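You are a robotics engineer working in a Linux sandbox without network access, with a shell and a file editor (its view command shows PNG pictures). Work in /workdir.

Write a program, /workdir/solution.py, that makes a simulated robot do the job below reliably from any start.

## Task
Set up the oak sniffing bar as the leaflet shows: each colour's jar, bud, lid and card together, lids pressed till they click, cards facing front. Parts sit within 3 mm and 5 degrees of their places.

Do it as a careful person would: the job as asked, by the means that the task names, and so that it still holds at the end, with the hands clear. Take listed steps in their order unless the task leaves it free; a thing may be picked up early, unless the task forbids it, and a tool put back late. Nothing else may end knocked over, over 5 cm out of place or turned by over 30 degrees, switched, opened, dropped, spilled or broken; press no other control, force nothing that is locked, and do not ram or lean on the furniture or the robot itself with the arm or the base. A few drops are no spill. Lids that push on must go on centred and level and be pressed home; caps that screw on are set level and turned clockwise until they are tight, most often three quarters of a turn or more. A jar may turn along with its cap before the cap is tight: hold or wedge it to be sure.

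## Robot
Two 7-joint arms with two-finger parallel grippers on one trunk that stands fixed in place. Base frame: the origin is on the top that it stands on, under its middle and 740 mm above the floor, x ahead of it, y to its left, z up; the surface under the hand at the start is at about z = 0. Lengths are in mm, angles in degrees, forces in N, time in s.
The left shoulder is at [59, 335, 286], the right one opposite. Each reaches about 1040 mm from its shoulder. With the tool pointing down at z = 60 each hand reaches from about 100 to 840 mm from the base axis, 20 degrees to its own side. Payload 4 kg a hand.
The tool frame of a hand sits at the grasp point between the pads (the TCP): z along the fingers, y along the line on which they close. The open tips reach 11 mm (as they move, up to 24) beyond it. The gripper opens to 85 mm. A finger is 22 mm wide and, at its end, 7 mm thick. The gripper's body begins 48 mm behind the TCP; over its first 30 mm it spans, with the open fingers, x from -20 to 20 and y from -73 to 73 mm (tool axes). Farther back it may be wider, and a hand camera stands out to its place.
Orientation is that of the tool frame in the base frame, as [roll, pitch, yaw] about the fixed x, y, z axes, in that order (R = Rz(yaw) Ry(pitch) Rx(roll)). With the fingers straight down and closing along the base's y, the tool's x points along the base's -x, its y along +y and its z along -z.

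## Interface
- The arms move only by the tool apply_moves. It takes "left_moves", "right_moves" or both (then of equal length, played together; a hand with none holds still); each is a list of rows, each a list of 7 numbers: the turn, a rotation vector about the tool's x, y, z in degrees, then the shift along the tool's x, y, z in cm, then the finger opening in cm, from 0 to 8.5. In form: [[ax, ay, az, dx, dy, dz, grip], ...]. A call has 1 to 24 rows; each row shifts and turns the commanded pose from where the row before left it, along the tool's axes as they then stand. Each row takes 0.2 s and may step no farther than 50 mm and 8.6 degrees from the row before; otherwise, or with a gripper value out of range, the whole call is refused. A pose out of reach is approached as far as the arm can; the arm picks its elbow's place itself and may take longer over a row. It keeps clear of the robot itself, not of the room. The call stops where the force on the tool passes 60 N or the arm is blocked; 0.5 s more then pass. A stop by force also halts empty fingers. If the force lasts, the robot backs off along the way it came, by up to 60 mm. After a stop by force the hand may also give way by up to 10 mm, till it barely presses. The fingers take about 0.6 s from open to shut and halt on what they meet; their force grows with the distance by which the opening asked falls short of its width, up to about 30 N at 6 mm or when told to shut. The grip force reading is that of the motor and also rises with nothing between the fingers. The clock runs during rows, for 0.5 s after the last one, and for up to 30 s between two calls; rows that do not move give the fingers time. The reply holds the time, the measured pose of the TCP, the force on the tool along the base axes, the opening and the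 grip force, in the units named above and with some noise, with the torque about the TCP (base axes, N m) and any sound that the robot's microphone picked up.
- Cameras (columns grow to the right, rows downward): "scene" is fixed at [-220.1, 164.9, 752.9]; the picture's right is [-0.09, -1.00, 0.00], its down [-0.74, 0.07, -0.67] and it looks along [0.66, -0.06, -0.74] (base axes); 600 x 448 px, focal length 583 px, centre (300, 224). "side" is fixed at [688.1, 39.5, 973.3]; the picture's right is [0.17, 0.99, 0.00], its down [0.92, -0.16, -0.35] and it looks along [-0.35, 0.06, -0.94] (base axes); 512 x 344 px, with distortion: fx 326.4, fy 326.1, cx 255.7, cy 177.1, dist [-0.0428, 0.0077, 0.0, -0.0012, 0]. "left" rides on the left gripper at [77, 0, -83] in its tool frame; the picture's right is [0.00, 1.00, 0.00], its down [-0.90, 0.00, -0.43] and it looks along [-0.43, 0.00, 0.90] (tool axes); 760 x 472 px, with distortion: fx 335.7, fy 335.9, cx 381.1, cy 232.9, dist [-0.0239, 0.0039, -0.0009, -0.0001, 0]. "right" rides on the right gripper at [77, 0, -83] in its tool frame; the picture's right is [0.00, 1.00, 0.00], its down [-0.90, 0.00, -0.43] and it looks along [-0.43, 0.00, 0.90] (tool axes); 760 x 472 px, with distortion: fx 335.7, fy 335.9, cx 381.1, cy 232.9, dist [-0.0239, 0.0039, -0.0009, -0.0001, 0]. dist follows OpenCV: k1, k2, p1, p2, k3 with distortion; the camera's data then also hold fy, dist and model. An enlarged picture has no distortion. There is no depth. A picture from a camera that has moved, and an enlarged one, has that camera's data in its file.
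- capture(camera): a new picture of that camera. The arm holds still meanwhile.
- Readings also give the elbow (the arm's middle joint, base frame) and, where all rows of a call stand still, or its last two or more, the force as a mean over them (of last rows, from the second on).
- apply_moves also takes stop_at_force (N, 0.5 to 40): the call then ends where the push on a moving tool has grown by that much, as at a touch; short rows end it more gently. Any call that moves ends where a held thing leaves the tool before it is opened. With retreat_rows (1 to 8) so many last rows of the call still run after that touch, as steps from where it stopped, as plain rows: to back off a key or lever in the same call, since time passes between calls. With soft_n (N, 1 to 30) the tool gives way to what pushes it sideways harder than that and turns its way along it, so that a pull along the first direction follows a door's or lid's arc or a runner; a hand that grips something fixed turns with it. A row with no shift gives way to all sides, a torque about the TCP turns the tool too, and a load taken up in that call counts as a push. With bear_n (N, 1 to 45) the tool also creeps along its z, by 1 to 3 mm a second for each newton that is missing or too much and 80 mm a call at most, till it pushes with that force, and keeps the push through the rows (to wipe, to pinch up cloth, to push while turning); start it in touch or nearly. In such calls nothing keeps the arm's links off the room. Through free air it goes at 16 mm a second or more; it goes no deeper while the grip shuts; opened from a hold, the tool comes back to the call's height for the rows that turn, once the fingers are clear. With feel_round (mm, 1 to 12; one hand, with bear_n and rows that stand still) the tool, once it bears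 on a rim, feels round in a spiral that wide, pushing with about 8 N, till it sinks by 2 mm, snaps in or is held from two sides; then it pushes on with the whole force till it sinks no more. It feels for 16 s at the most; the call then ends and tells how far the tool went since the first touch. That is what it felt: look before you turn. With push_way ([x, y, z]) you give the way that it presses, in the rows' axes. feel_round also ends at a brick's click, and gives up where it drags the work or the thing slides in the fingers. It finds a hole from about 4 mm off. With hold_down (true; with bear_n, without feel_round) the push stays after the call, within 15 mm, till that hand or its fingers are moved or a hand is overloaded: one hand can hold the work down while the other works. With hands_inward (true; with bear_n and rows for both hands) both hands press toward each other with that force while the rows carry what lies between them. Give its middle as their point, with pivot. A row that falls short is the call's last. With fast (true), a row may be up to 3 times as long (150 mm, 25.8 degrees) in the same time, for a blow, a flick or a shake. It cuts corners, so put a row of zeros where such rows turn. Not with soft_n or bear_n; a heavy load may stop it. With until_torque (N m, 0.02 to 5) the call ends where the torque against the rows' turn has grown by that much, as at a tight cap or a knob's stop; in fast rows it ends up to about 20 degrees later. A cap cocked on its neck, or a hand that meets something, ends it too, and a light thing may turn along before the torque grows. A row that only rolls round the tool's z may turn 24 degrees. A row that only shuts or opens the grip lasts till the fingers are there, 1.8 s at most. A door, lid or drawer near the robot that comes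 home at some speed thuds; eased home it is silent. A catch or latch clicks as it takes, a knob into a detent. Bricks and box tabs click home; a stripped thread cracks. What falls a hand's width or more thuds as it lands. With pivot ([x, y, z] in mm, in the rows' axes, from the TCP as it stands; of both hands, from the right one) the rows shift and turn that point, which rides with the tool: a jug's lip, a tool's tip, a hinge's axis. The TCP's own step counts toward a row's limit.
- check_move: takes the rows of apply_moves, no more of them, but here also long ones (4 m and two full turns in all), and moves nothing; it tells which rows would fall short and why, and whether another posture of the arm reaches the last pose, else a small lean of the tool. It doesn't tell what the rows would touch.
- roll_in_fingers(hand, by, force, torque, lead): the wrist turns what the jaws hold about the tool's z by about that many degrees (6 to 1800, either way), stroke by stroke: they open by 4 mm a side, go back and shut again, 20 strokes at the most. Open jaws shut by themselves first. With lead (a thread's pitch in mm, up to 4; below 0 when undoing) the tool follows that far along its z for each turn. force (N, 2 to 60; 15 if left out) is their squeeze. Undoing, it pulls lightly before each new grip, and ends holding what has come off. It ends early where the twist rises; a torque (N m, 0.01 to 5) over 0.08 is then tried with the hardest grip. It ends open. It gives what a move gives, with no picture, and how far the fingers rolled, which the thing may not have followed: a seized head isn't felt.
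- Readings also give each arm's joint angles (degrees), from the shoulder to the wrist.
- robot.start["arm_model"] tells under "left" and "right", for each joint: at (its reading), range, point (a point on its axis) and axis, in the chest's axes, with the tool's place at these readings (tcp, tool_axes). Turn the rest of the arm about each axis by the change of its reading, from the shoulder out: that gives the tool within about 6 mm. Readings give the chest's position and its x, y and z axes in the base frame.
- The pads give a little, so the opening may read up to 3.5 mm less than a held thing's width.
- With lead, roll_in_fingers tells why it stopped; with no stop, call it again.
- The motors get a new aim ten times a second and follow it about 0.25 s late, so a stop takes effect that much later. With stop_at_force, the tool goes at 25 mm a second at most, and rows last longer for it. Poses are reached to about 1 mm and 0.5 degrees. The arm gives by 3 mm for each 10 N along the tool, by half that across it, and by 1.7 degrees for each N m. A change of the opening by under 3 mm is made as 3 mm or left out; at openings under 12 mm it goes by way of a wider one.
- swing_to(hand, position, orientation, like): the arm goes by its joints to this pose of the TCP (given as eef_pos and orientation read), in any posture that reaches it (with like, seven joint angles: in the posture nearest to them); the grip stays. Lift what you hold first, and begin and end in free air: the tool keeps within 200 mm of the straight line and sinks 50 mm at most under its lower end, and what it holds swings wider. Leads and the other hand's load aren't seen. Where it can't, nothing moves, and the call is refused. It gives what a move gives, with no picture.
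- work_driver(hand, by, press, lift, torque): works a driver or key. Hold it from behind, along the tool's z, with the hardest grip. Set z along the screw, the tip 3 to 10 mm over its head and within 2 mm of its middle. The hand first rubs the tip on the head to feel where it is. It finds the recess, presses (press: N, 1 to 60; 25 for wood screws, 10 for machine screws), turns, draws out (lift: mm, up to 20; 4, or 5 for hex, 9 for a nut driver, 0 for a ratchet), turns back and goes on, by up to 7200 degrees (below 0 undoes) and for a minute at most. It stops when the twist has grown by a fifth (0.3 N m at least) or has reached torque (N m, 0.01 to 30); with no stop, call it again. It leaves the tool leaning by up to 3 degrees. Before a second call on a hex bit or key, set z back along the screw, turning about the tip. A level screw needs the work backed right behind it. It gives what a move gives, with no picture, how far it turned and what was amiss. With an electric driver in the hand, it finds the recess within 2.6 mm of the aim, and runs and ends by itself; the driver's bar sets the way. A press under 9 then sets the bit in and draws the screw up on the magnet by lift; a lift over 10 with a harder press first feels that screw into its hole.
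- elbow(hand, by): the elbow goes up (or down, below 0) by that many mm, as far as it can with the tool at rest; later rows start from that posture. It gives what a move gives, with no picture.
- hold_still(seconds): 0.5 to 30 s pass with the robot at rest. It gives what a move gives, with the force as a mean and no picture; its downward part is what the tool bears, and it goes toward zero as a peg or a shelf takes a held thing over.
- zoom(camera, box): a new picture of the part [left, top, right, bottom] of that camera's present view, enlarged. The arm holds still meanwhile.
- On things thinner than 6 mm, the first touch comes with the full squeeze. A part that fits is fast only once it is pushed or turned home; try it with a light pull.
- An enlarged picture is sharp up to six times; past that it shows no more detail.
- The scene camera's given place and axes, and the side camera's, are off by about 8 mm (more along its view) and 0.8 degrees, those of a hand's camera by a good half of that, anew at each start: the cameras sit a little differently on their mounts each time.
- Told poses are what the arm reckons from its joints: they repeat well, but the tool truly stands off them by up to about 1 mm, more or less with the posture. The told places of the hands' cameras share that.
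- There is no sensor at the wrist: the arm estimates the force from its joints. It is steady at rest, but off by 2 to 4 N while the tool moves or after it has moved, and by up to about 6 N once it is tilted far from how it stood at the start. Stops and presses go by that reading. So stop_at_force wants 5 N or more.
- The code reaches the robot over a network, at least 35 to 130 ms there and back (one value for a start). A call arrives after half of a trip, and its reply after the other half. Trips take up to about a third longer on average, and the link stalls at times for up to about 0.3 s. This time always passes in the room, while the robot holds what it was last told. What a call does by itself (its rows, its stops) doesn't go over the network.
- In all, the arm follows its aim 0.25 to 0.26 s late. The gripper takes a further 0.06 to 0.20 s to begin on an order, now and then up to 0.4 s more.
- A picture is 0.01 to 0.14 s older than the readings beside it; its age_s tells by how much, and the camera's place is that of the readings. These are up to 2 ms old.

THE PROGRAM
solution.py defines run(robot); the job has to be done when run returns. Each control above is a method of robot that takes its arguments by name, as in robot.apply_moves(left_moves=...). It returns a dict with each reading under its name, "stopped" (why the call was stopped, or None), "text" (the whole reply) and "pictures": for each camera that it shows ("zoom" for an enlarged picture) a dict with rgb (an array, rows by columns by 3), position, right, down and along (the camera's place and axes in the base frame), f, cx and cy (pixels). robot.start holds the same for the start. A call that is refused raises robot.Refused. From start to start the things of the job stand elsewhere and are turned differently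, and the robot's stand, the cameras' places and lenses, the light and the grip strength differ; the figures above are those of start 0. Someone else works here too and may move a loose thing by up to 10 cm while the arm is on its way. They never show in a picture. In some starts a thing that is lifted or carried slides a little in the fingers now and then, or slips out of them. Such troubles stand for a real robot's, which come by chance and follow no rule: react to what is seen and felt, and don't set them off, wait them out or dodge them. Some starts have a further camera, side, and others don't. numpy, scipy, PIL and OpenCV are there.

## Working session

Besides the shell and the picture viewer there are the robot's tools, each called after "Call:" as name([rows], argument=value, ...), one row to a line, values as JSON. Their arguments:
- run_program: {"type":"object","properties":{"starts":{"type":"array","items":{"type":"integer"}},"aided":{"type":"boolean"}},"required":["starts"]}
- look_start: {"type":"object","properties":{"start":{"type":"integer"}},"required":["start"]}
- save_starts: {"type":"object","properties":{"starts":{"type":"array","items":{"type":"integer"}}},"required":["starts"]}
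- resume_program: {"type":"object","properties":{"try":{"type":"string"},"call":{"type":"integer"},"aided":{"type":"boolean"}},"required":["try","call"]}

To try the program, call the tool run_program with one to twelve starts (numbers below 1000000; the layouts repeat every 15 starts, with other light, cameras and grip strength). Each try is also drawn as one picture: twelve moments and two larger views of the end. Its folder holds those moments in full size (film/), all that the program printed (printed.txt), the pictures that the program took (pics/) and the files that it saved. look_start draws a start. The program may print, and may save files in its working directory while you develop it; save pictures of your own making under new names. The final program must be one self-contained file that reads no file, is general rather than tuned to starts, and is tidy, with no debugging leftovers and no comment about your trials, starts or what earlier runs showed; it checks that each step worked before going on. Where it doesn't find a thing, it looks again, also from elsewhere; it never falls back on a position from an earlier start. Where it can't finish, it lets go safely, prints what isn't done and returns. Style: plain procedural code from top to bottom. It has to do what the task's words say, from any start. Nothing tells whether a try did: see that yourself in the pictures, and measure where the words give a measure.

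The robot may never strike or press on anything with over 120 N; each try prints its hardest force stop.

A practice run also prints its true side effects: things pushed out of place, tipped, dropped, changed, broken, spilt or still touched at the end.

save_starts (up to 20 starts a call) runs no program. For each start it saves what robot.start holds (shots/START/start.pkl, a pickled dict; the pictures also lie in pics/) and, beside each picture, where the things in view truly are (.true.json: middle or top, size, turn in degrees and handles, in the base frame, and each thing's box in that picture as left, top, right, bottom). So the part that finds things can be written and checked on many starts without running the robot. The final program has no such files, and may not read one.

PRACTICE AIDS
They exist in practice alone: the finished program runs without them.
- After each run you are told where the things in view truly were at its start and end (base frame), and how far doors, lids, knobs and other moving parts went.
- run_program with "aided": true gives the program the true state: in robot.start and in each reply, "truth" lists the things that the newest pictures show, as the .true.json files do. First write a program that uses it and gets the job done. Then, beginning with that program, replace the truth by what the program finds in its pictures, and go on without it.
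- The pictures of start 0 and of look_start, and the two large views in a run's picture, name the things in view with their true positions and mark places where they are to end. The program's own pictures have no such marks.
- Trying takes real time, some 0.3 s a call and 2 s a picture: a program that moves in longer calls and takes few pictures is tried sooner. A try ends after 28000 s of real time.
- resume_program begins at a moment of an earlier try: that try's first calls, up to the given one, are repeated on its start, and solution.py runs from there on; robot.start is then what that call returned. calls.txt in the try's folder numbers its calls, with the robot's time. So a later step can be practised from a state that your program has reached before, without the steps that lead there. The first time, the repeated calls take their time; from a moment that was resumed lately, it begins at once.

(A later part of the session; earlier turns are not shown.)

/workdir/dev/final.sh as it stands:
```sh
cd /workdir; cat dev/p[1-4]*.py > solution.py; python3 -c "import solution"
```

```bash
cd /workdir && awk '$1>=318 && $1<=400' runs/100_start73/trace.txt | cut -c1-330 | awk 'NR<=22 || NR%6==0'; cat runs/100_start73/said.txt | head -40
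```

```text
318 shift<keeps_hold<keeps_hold<pinch l [ 289.4 -322.7   40.9   60.9    0.    -0.2] gap 20.8/0.1 ask 19.9 F[0.7, -0.2, 0.8] q[61, 71, -34, 38, 34, 76, 36]   
319 keeps_hold<pinch<fetch<fetch l [ 289.4 -322.8   41.1   60.9    0.    -0.3] gap 20.8/0.0 ask 19.9 F[0.7, 0.0, 0.8] q[61, 71, -34, 38, 34, 76, 36]   
320 shift<pinch<fetch<fetch l [ 289.4 -321.7   34.8   60.8   -0.2    0.4] gap 19.8/1.0 ask 19.9 F[-0.4, -0.2, 1.3] q[61, 72, -34, 37, 33, 76, 36]   
321 set_opening<pinch<fetch<fetch l [ 289.5 -321.6   36.    60.8   -0.2    0.4] gap 25.9/0.0 ask 26.0 F[0.3, -0.9, -0.3] q[61, 72, -34, 37, 33, 76, 36]   
322 shift<settle<pinch<fetch l [ 289.2 -322.4   35.8   60.8   -0.5   -0.1] gap 25.9/0.1 ask 26.0 F[1.0, -0.9, -0.3] q[62, 72, -34, 37, 34, 76, 36]   
323 shift<lift<free_hand<free_hand l [ 289.1 -322.7   96.3   60.8   -0.4   -0.1] gap 25.9/0.0 ask 26.0 F[0.3, -0.4, 0.0] q[62, 69, -34, 33, 32, 83, 38]   
324 approach<look_down<find_again<set_up l [ 289.1 -322.7   96.3   60.8   -0.4   -0.1] gap 25.9/0.0 ask 85.0 F[0.3, -0.4, 0.0] q[62, 69, -34, 33, 32, 83, 38]   left hand would fall short: row 7, 8, 9 (row 7: joint 4 at its end (1 is at the shoulder); short by 26.0 mm and 9.0 degrees; no clear posture reaches 
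325 approach<look_down<find_again<set_up l [ 289.1 -322.7   96.3   60.8   -0.4   -0.1] gap 25.9/0.0 ask 85.0 F[0.3, -0.4, 0.0] q[62, 69, -34, 33, 32, 83, 38]   left hand would fall short: row 7, 8, 9 (row 7: joint 4 at its end (1 is at the shoulder); short by 26.0 mm and 9.0 degrees; no clear posture reaches 
326 approach<look_down<find_again<set_up l [ 289.1 -322.7   96.3   60.8   -0.4   -0.1] gap 25.9/0.0 ask 85.0 F[0.3, -0.4, 0.0] q[62, 69, -34, 33, 32, 83, 38]   left hand would fall short: row 7, 8, 9 (row 7: joint 4 at its end (1 is at the shoulder); short by 26.0 mm and 9.0 degrees; no clear posture reaches 
327 approach<look_down<find_again<set_up l [ 289.1 -322.7   96.3   60.8   -0.4   -0.1] gap 25.9/0.0 ask 85.0 F[0.3, -0.4, 0.0] q[62, 69, -34, 33, 32, 83, 38]   left hand would fall short: row 7, 8, 9 (row 7: joint 4 at its end (1 is at the shoulder); short by 26.0 mm and 9.0 degrees; no clear posture reaches 
328 approach<look_down<find_again<set_up l [ 289.1 -322.7   96.3   60.8   -0.4   -0.1] gap 25.9/0.0 ask 85.0 F[0.3, -0.4, 0.0] q[62, 69, -34, 33, 32, 83, 38]   left hand would fall short: row 7, 8, 9 (row 7: joint 4 at its end (1 is at the shoulder); short by 26.0 mm and 9.0 degrees; no clear posture reaches 
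329 approach<look_down<find_again<set_up l [ 289.1 -322.7   96.3   60.8   -0.4   -0.1] gap 25.9/0.0 ask 85.0 F[0.3, -0.4, 0.0] q[62, 69, -34, 33, 32, 83, 38]   left hand would fall short: row 7, 8, 9 (row 7: joint 4 at its end (1 is at the shoulder); short by 26.0 mm and 9.0 degrees; no clear posture reaches 
330 approach<look_down<find_again<set_up l [ 289.1 -322.7   96.3   60.8   -0.4   -0.1] gap 25.9/0.0 ask 85.0 F[0.3, -0.4, 0.0] q[62, 69, -34, 33, 32, 83, 38]   left hand would fall short: row 7 (row 7: joint 4 at its end (1 is at the shoulder); short by 27.0 mm and 5.0 degrees; no clear posture reaches the la
331 approach<look_down<find_again<set_up l [ 289.1 -322.7   96.3   60.8   -0.4   -0.1] gap 25.9/0.0 ask 85.0 F[0.3, -0.4, 0.0] q[62, 69, -34, 33, 32, 83, 38]   left hand would fall short: row 7 (row 7: joint 4 at its end (1 is at the shoulder); short by 27.0 mm and 5.0 degrees; no clear posture reaches the la
332 approach<look_down<find_again<set_up l [ 289.1 -322.7   96.3   60.8   -0.4   -0.1] gap 25.9/0.0 ask 85.0 F[0.3, -0.4, 0.0] q[62, 69, -34, 33, 32, 83, 38]   left hand would fall short: row 7 (row 7: joint 4 at its end (1 is at the shoulder); short by 27.0 mm and 5.0 degrees; no clear posture reaches the la
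333 approach<look_down<find_again<set_up l [ 289.1 -322.7   96.3   60.8   -0.4   -0.1] gap 25.9/0.0 ask 85.0 F[0.3, -0.4, 0.0] q[62, 69, -34, 33, 32, 83, 38]   left hand would fall short: row 7 (row 7: joint 4 at its end (1 is at the shoulder); short by 27.0 mm and 5.0 degrees; no clear posture reaches the la
334 approach<look_down<find_again<set_up l [ 289.1 -322.7   96.3   60.8   -0.4   -0.1] gap 25.9/0.0 ask 85.0 F[0.3, -0.4, 0.0] q[62, 69, -34, 33, 32, 83, 38]   left hand would fall short: row 7 (row 7: joint 4 at its end (1 is at the shoulder); short by 27.0 mm and 5.0 degrees; no clear posture reaches the la
335 approach<look_down<find_again<set_up l [ 289.1 -322.7   96.3   60.8   -0.4   -0.1] gap 25.9/0.0 ask 85.0 F[0.3, -0.4, 0.0] q[62, 69, -34, 33, 32, 83, 38]   left hand would fall short: row 7 (row 7: joint 4 at its end (1 is at the shoulder); short by 27.0 mm and 5.0 degrees; no clear posture reaches the la
336 approach<look_down<find_again<set_up l [ 289.1 -322.7   96.3   60.8   -0.4   -0.1] gap 25.9/0.0 ask 85.0 F[0.3, -0.4, 0.0] q[62, 69, -34, 33, 32, 83, 38]   left hand would fall short: row 7 (row 7: joint 4 at its end (1 is at the shoulder); short by 27.0 mm and 0.0 degrees; no clear posture reaches the la
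337 approach<look_down<find_again<set_up l [ 289.1 -322.7   96.3   60.8   -0.4   -0.1] gap 25.9/0.0 ask 85.0 F[0.3, -0.4, 0.0] q[62, 69, -34, 33, 32, 83, 38]   left hand would fall short: row 7 (row 7: joint 4 at its end (1 is at the shoulder); short by 27.0 mm and 0.0 degrees; no clear posture reaches the la
338 approach<look_down<find_again<set_up l [ 289.1 -322.7   96.3   60.8   -0.4   -0.1] gap 25.9/0.0 ask 85.0 F[0.3, -0.4, 0.0] q[62, 69, -34, 33, 32, 83, 38]   left hand would fall short: row 7 (row 7: joint 4 at its end (1 is at the shoulder); short by 27.0 mm and 0.0 degrees; no clear posture reaches the la
339 approach<look_down<find_again<set_up l [ 289.1 -322.7   96.3   60.8   -0.4   -0.1] gap 25.9/0.0 ask 85.0 F[0.3, -0.4, 0.0] q[62, 69, -34, 33, 32, 83, 38]   left hand would fall short: row 7 (row 7: joint 4 at its end (1 is at the shoulder); short by 27.0 mm and 0.0 degrees; no clear posture reaches the la
341 approach<look_down<find_again<set_up l [ 289.1 -322.7   96.3   60.8   -0.4   -0.1] gap 25.9/0.0 ask 85.0 F[0.3, -0.4, 0.0] q[62, 69, -34, 33, 32, 83, 38]   left hand would fall short: row 7 (row 7: joint 4 at its end (1 is at the shoulder); short by 27.0 mm and 0.0 degrees; no clear posture reaches the la
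347 approach<look_down<find_again<set_up l [ 289.1 -322.7   96.3   60.8   -0.4   -0.1] gap 25.9/0.0 ask 85.0 F[0.3, -0.4, 0.0] q[62, 69, -34, 33, 32, 83, 38]   left hand would fall short: row 7 (row 7: joint 4 at its end (1 is at the shoulder); short by 28.0 mm and 5.0 degrees; no clear posture reaches the la
353 approach<look_down<find_again<set_up l [ 289.1 -322.7   96.3   60.8   -0.4   -0.1] gap 25.9/0.0 ask 85.0 F[0.3, -0.4, 0.0] q[62, 69, -34, 33, 32, 83, 38]   left hand would fall short: row 7, 8, 9 (row 7: joint 4 at its end (1 is at the shoulder); short by 27.0 mm and 10.0 degrees; no clear posture reaches
359 approach<look_down<find_again<set_up l [ 289.1 -322.7   96.3   60.8   -0.4   -0.1] gap 25.9/0.0 ask 85.0 F[0.3, -0.4, 0.0] q[62, 69, -34, 33, 32, 83, 38]   left hand would fall short: row 7, 8, 9 (row 7: joint 4 at its end (1 is at the shoulder); short by 27.0 mm and 14.0 degrees; no clear posture reaches
365 approach<look_down<find_again<set_up l [ 289.1 -322.7   96.3   60.8   -0.4   -0.1] gap 25.9/0.0 ask 85.0 F[0.3, -0.4, 0.0] q[62, 69, -34, 33, 32, 83, 38]   left hand would fall short: row 7, 8, 9 (row 7: joint 4 at its end (1 is at the shoulder); short by 27.0 mm and 19.0 degrees; no clear posture reaches
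371 approach<look_down<find_again<set_up l [ 289.1 -322.7   96.3   60.8   -0.4   -0.1] gap 25.9/0.0 ask 85.0 F[0.3, -0.4, 0.0] q[62, 69, -34, 33, 32, 83, 38]   left hand would fall short: row 7, 8, 9 (row 7: joint 4 at its end (1 is at the shoulder); short by 22.0 mm and 20.0 degrees; no clear posture reaches
377 approach<look_down<find_again<set_up l [399.3 330.  430.2 180.    0.   -0.1] gap 85.1/0.1 ask 85.0 F[1.0, -0.3, 0.4] q[0, 3, 0, 80, 0, 96, 0]   left hand would fall short: row 7, 8, 9 (row 7: joint 4 at its end (1 is at the shoulder); short by 31.0 mm and 5.0 degrees; no clear posture reaches 
383 approach<look_down<find_again<set_up l [399.3 330.  430.2 180.    0.   -0.1] gap 85.1/0.1 ask 85.0 F[1.0, -0.3, 0.4] q[0, 3, 0, 80, 0, 96, 0]   left hand would fall short: row 7, 8, 9 (row 7: joint 4 at its end (1 is at the shoulder); short by 32.0 mm and 4.0 degrees; no clear posture reaches 
389 approach<look_down<find_again<set_up l [399.3 330.  430.2 180.    0.   -0.1] gap 85.1/0.1 ask 85.0 F[1.0, -0.3, 0.4] q[0, 3, 0, 80, 0, 96, 0]   left hand would fall short: row 7, 8, 9 (row 7: joint 4 at its end (1 is at the shoulder); short by 32.0 mm and 3.0 degrees; no clear posture reaches 
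395 approach<look_down<find_again<set_up l [399.3 330.  430.2 180.    0.   -0.1] gap 85.1/0.1 ask 85.0 F[1.0, -0.3, 0.4] q[0, 3, 0, 80, 0, 96, 0]   left hand would fall short: row 7, 8, 9 (row 7: joint 4 at its end (1 is at the shoulder); short by 32.0 mm and 2.0 degrees; no clear posture reaches 
survey pictures 21
fetched jar green right 87
entry 99 jar 3.7
fetched jar orange right 116
entry 126 jar 4.6
fetched jar purple right 138
entry 144 jar 4.2
grip 183 a11.0 f1.4 p0 f0.1
grip 220 a20.7 f2.6 p0 f1.8
fetched bud green right 221
entry 230 bud -0.2
bud g -1,8,0 y2 t60 a20.7 f2.6 p0 f1.8 f2.3 
grip 266 a19.9 f16.0 p-9 f0.1
grip 319 a19.9 f1.5 p0 f0.0
grip 793 a21.0 f1.5 p9 f0.0
grip 806 a19.9 f0.8 p9 f0.5
fetched bud purple right 807
entry 817 bud -0.0
bud p -0,-7,-1 y-9 t63 a19.9 f0.8 p9 f0.5 f0.0 
grip 866 a19.9 f0.0 p-9 f0.0
grip 1120 a19.9 f0.3 p0 f0.8
fetched bud orange left 1121
entry 1128 bud -0.3
bud o -5,4,0 y5 t1 a19.9 f0.3 p0 f0.8 f0.1 
fetched lid green left 1250
entry 1257 lid 5.7
fetched lid orange right 1295
entry 1310 lid 5.4
fetched lid purple right 1336
entry 1342 lid 5.4
fetched card green right 1362
entry 1382 card 3.5
card green 1393 8.8 0,4,-1 y0 t5
card green 1404 8.8 0,4,-1 y0 t5
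card green 1418 8.8 -0,5,-1 y0 t5
card green 1430 3.2 -0,2,0 y0 t1
fetched card orange right 1441
entry 1461 card 3.3
card orange 1472 2.5 -0,1,0 y0 t1
fetched card purple right 1481
```

```bash
cd /workdir && awk '($1>=519 && $1<=546)' runs/100_start73/trace.txt | cut -c1-300; awk '($1>=236 && $1<=268)' runs/100_start73/trace.txt | cut -c1-200
```

```text
519 approach<look_down<find_again<set_up l [ 399.5  330.1  430.  -179.9   -0.1   -0.1] gap 85.1/0.1 ask 85.0 F[1.2, 0.2, 0.5] q[0, 3, 0, 80, 0, 96, 0]   left hand would fall short: row 7, 8, 9 (row 7: joint 4 at its end (1 is at the shoulder); short by 28.0 mm and 7.0 degrees; no clear posture reach
520 shift<lift<unwind<unwind l [399.5 330.1 430.  180.   -0.1  -0.1] gap 85.1/0.1 ask 85.0 F[1.2, 0.2, 0.7] q[0, 3, 0, 80, 0, 96, 0]   
521 unwind<approach<look_down<find_again l [399.5 330.1 430.  180.   -0.1  -0.1] gap 85.1/0.1 ask 85.0 F[1.1, 0.2, 0.5] q[0, 3, 0, 80, 0, 96, 0]   
522 approach<look_down<find_again<set_up l [399.5 330.1 430.  180.   -0.1  -0.1] gap 85.1/0.1 ask 85.0 F[1.1, 0.2, 0.5] q[0, 3, 0, 80, 0, 96, 0]   every row is in reach
523 follow<approach<look_down<find_again l [295.7 -37.8 162.6  36.    0.2  -0.2] gap 85.1/0.1 ask 85.0 F[0.1, 0.2, 1.1] q[32, 31, -36, 100, 22, 55, 66]   
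524 follow<approach<look_down<find_again l [291.9 -53.1 150.7  30.1   0.1  -0.2] gap 85.1/0.0 ask 85.0 F[0.7, -1.2, 1.0] q[33, 34, -37, 99, 24, 55, 69]   
525 look<look_down<find_again<set_up l [291.9 -53.1 150.7  30.1   0.1  -0.2] gap 85.1/0.0 ask 85.0 F[0.7, -1.2, 1.0] q[33, 34, -37, 99, 24, 55, 69]   
526 travel<look_round<find<find_again l [291.9 -53.1 150.7  30.1   0.1  -0.2] gap 85.1/0.0 ask 85.0 F[0.7, -1.2, 1.0] q[33, 34, -37, 99, 24, 55, 69]   every row is in reach
527 follow<travel<look_round<find l [430.5 329.5 430.4  89.9   0.   -0.1] gap 85.1/0.1 ask 85.0 F[0.7, -0.7, 0.4] q[-15, 8, -19, 74, 3, 96, 87]   
528 look<look_round<find<find_again l [430.5 329.5 430.4  89.9   0.   -0.1] gap 85.1/0.1 ask 85.0 F[0.7, -0.7, 0.4] q[-15, 8, -19, 74, 3, 96, 87]   
529 travel<look_round<find<find_again l [430.5 329.5 430.4  89.9   0.   -0.1] gap 85.1/0.1 ask 85.0 F[0.7, -0.7, 0.4] q[-15, 8, -19, 74, 3, 96, 87]   every row is in reach
530 follow<travel<look_round<find l [ 591.6  128.5  428.  -116.6    0.3    0.3] gap 85.1/0.1 ask 85.0 F[0.8, -0.8, -0.5] q[21, 43, 4, 19, -3, 117, -83]   
531 follow<travel<look_round<find l [ 595.8  125.6  430.7 -113.2    0.3    1.2] gap 85.1/0.0 ask 85.0 F[1.7, -0.5, 0.3] q[21, 43, 4, 17, -3, 117, -86]   
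532 look<look_round<find<find_again l [ 595.8  125.6  430.7 -113.2    0.3    1.2] gap 85.1/0.0 ask 85.0 F[1.7, -0.5, 0.3] q[21, 43, 4, 17, -3, 117, -86]   
533 approach<reach_for<fetch<fetch l [ 595.8  125.6  430.7 -113.2    0.3    1.2] gap 85.1/0.0 ask 31.0 F[1.7, -0.5, 0.3] q[21, 43, 4, 17, -3, 117, -86]   every row is in reach
534 follow<approach<reach_for<fetch l [ 303.3 -301.6  132.3   66.2    0.1   -0. ] gap 30.7/0.1 ask 31.0 F[0.4, -0.2, -0.2] q[62, 62, -24, 38, 21, 82, 36]   
535 follow<approach<reach_for<fetch l [ 290.3 -319.5  118.8   58.2    0.5    0. ] gap 30.7/0.1 ask 31.0 F[1.8, -0.8, -0.2] q[63, 65, -25, 34, 23, 83, 43]   
536 look<reach_for<fetch<fetch l [ 290.3 -319.5  118.8   58.2    0.5    0. ] gap 30.7/0.1 ask 31.0 F[1.8, -0.8, -0.2] q[63, 65, -25, 34, 23, 83, 43]   
537 shift<settle<reach_for<fetch l [ 291.3 -319.7   58.8   56.2   -0.3   -0.1] gap 30.7/0.1 ask 31.0 F[0.6, 0.4, 1.1] q[63, 68, -24, 37, 24, 76, 44]   
538 shift<settle<reach_for<fetch l [ 291.3 -320.    59.6   56.2   -0.2   -0.2] gap 30.7/0.0 ask 31.0 F[0.7, 0.3, 1.1] q[63, 68, -24, 37, 24, 76, 44]   
539 shift<settle<reach_for<fetch l [ 290.2 -319.    59.3   56.2    0.     0.3] gap 30.7/0.0 ask 31.0 F[0.5, 0.3, 0.2] q[63, 68, -25, 37, 23, 76, 44]   
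540 shift<settle<reach_for<fetch l [ 291.5 -320.3   58.7   55.7    0.5   -0. ] gap 30.7/0.1 ask 31.0 F[0.7, -0.3, 0.2] q[63, 68, -25, 38, 23, 75, 45]   
541 shift<settle<reach_for<fetch l [ 290.2 -319.    58.5   56.2   -0.2   -0.2] gap 30.7/0.1 ask 31.0 F[1.4, -0.4, 0.4] q[63, 68, -24, 38, 24, 76, 44]   
542 look<reach_for<fetch<fetch l [ 290.2 -319.    58.5   56.2   -0.2   -0.2] gap 30.7/0.1 ask 31.0 F[1.4, -0.4, 0.4] q[63, 68, -24, 38, 24, 76, 44]   
543 shift<settle<reach_for<fetch l [ 291.3 -319.    59.3   55.7    0.1    0.3] gap 30.7/0.1 ask 31.0 F[1.0, -1.2, 0.0] q[63, 68, -25, 37, 23, 76, 45]   
544 shift<lower<lower<feel_ground l [ 291.3 -319.8   27.7   55.7    0.     0.2] gap 30.7/0.0 ask 31.0 F[0.4, -1.1, 1.5] q[63, 71, -24, 39, 24, 73, 45] stopped in row 14 (left hand): the force on the tool changed  
545 shift<lift<fetch<fetch l [ 290.9 -319.5   57.2   55.7    0.1    0.3] gap 30.7/0.1 ask 31.0 F[1.3, -0.6, -0.7] q[63, 69, -24, 37, 23, 76, 45]   
546 shift<lift<free_hand<free_hand l [ 290.5 -318.8  117.9   55.7    0.1    0.2] gap 30.7/0.1 ask 31.0 F[1.3, -1.1, -0.3] q[64, 65, -25, 33, 22, 83, 46]   
236 look<set_up<attempt<run r [224.5  16.8 149.9 133.6   0.    0.4] gap 20.5/0.1 ask 20.7 F[-1.8, -0.3, 0.4] q[37, 26, -36, 110, 20, 49, -131]   
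237 approach<reach_for<fetch<fetch r [224.5  16.8 149.9 133.6   0.    0.4] gap 20.5/0.1 ask 31.0 F[-1.8, -0.3, 0.4] q[37, 26, -36, 110, 20, 49, -131]   every row is in reach
238 follow<approach<reach_for<fetch r [ 287.8 -312.7  121.7 -118.   -10.1   -0.1] gap 31.7/0.0 ask 31.0 F[-1.4, 0.6, 0.9] q[-38, 33, -72, 133, 45, 56, -4]   
239 look<reach_for<fetch<fetch r [ 287.8 -312.7  121.7 -118.   -10.1   -0.1] gap 31.7/0.0 ask 31.0 F[-1.4, 0.6, 0.9] q[-38, 33, -72, 133, 45, 56, -4]   
240 shift<settle<reach_for<fetch r [ 288.4 -312.3   63.9 -115.5   -9.7    0. ] gap 31.7/0.0 ask 31.0 F[-1.5, 0.2, 2.7] q[-28, 40, -60, 138, 59, 47, -15]   
241 shift<settle<reach_for<fetch r [ 289.5 -313.3   64.1 -115.   -10.2    0.2] gap 31.7/0.0 ask 31.0 F[-2.6, 0.2, 2.6] q[-27, 40, -60, 138, 59, 48, -15]   
242 shift<settle<reach_for<fetch r [ 289.6 -312.3   64.2 -115.5   -9.7    0. ] gap 31.7/0.0 ask 31.0 F[-2.2, -0.6, 1.4] q[-28, 40, -60, 138, 59, 47, -15]   
243 shift<settle<reach_for<fetch r [ 288.7 -313.2   64.1 -115.5  -10.4   -0.2] gap 31.7/0.1 ask 31.0 F[-1.0, -0.1, 0.9] q[-28, 40, -60, 137, 59, 48, -15]   
244 look<reach_for<fetch<fetch r [ 288.7 -313.2   64.1 -115.5  -10.4   -0.2] gap 31.7/0.1 ask 31.0 F[-1.0, -0.1, 0.9] q[-28, 40, -60, 137, 59, 48, -15]   
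245 shift<settle<reach_for<fetch r [ 289.4 -313.2   64.2 -114.4   -9.7    0. ] gap 31.7/0.0 ask 31.0 F[-2.3, 0.5, 0.7] q[-28, 40, -60, 138, 60, 47, -14]   
246 shift<lower<lower<feel_ground r [ 289.5 -312.9   28.7 -114.5   -9.7    0. ] gap 31.7/0.1 ask 31.0 F[-0.5, 0.4, 2.4] q[-23, 45, -53, 140, 70, 44, -24] stopped in row 14 (right hand): the force on t
247 shift<pinch<fetch<fetch r [ 289.1 -313.5   33.2 -114.5   -9.7    0.1] gap 31.7/0.0 ask 31.0 F[0.4, 0.5, -0.2] q[-23, 44, -54, 139, 69, 45, -23]   
248 set_opening<pinch<fetch<fetch r [ 289.3 -313.5   32.9 -114.5   -9.7    0.1] gap 25.6/0.0 ask 26.0 F[0.4, 0.4, -0.2] q[-23, 44, -54, 139, 69, 45, -23]   
249 shift<settle<pinch<fetch r [ 289.4 -312.3   35.2 -114.5   -9.7    0.1] gap 25.6/0.1 ask 26.0 F[0.2, -0.6, -0.8] q[-23, 44, -54, 139, 68, 45, -22]   
250 set_opening<pinch<fetch<fetch r [ 289.3 -312.3   35.  -114.5   -9.7    0.1] gap 21.8/0.0 ask 21.6 F[-0.5, -0.7, -1.0] q[-23, 44, -54, 139, 68, 45, -22]   
251 set_opening<pinch<fetch<fetch r [ 289.3 -312.2   34.9 -114.5   -9.7    0.1] gap 21.8/0.0 ask 21.5 F[-0.4, -0.9, -1.0] q[-23, 44, -54, 139, 68, 45, -22]   
252 set_opening<pinch<fetch<fetch r [ 289.3 -312.3   34.9 -114.5   -9.7    0.1] gap 21.8/0.0 ask 21.4 F[-0.4, -0.7, -0.9] q[-23, 44, -54, 139, 68, 45, -22]   
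253 set_opening<pinch<fetch<fetch r [ 290.1 -312.4   35.3 -114.5   -9.7    0.1] gap 21.8/0.2 ask 21.2 F[-0.5, -1.0, -1.0] q[-24, 44, -54, 139, 68, 45, -22]   
254 set_opening<pinch<fetch<fetch r [ 290.  -312.4   35.2 -114.5   -9.7    0. ] gap 20.8/0.0 ask 21.1 F[-0.6, -0.9, -1.0] q[-24, 44, -54, 139, 68, 45, -22]   
255 set_opening<pinch<fetch<fetch r [ 290.  -312.4   35.2 -114.5   -9.7    0. ] gap 20.8/0.1 ask 21.0 F[-0.5, -0.9, -1.0] q[-24, 44, -54, 139, 68, 45, -22]   
256 set_opening<pinch<fetch<fetch r [ 290.  -312.4   35.1 -114.5   -9.7    0. ] gap 20.8/0.0 ask 20.9 F[-0.6, -0.8, -1.0] q[-24, 44, -54, 139, 68, 45, -22]   
257 set_opening<pinch<fetch<fetch r [ 290.  -312.4   35.1 -114.5   -9.7    0. ] gap 20.8/0.1 ask 20.7 F[-0.5, -1.0, -0.9] q[-24, 44, -54, 139, 68, 45, -22]   
258 set_opening<pinch<fetch<fetch r [ 290.  -312.4   35.1 -114.5   -9.7    0. ] gap 20.8/0.0 ask 20.6 F[-0.5, -0.8, -1.1] q[-24, 44, -54, 139, 68, 45, -22]   
259 set_opening<pinch<fetch<fetch r [ 290.  -312.4   35.1 -114.5   -9.7    0. ] gap 20.8/0.0 ask 20.5 F[-0.6, -1.0, -0.9] q[-24, 44, -54, 139, 68, 45, -22]   
260 set_opening<pinch<fetch<fetch r [ 290.  -312.4   35.1 -114.5   -9.7    0. ] gap 20.8/0.2 ask 20.4 F[-0.6, -0.9, -1.0] q[-24, 44, -54, 139, 68, 45, -22]   
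261 set_opening<pinch<fetch<fetch r [ 289.9 -312.4   35.1 -114.5   -9.7    0. ] gap 20.8/0.0 ask 20.2 F[-0.6, -0.9, -0.8] q[-24, 44, -54, 139, 68, 45, -22]   
262 set_opening<pinch<fetch<fetch r [ 289.9 -312.4   35.1 -114.5   -9.7    0. ] gap 19.8/1.0 ask 20.1 F[-0.8, -0.9, -1.0] q[-24, 44, -54, 139, 68, 45, -22]   
263 set_opening<pinch<fetch<fetch r [ 290.  -312.4   35.1 -114.5   -9.7    0. ] gap 19.8/0.5 ask 20.0 F[-0.6, -0.9, -1.0] q[-24, 44, -54, 139, 68, 45, -22]   
264 set_opening<pinch<fetch<fetch r [ 289.6 -312.3   35.6 -114.5   -9.7    0. ] gap 15.7/16.0 ask 19.9 F[-1.4, -0.9, 1.3] q[-24, 44, -54, 139, 68, 45, -22]   
265 shift<keeps_hold<keeps_hold<pinch r [ 289.8 -312.2   37.9 -114.4   -9.7    0. ] gap 20.5/0.1 ask 19.9 F[-0.3, -0.5, 0.0] q[-24, 44, -55, 139, 67, 45, -21] stopped in row 1 (right hand): the held t
266 keeps_hold<pinch<fetch<fetch r [ 289.7 -312.2   37.7 -114.5   -9.7    0. ] gap 20.5/0.1 ask 19.9 F[-0.3, -0.2, -0.1] q[-24, 44, -55, 139, 67, 45, -21]   
267 shift<pinch<fetch<fetch r [ 289.4 -313.4   35.3 -114.5   -9.7    0. ] gap 20.5/0.2 ask 19.9 F[0.2, 0.2, 0.7] q[-24, 44, -54, 139, 68, 45, -22]   
268 set_opening<pinch<fetch<fetch r [ 289.3 -313.4   35.3 -114.5   -9.7    0. ] gap 26.2/0.1 ask 26.0 F[0.3, 0.4, 0.9] q[-24, 44, -54, 139, 68, 45, -22]   
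```

```bash
cd /workdir && mkdir -p dev/old7 && cp dev/p[1-4]*.py dev/old7/ && sh dev/final.sh && wc -l solution.py && grep -nE "open\(|pickle|truth|print\(" solution.py; python3 -m pyflakes solution.py 2>&1 | head; md5sum solution.py
```

```text
1378 solution.py
1347:        print(f"Trouble with the {subject}: {trouble}")
1376:                print(f"Not done: the {colour} {kind} is not set in")
1378:                print(f"Not done: the {colour} {kind} is set in, but not seen to sit true")
python3.13: No module named pyflakes
bb0fe4f5c4d4d5ac351b641d359f930e  solution.py
```

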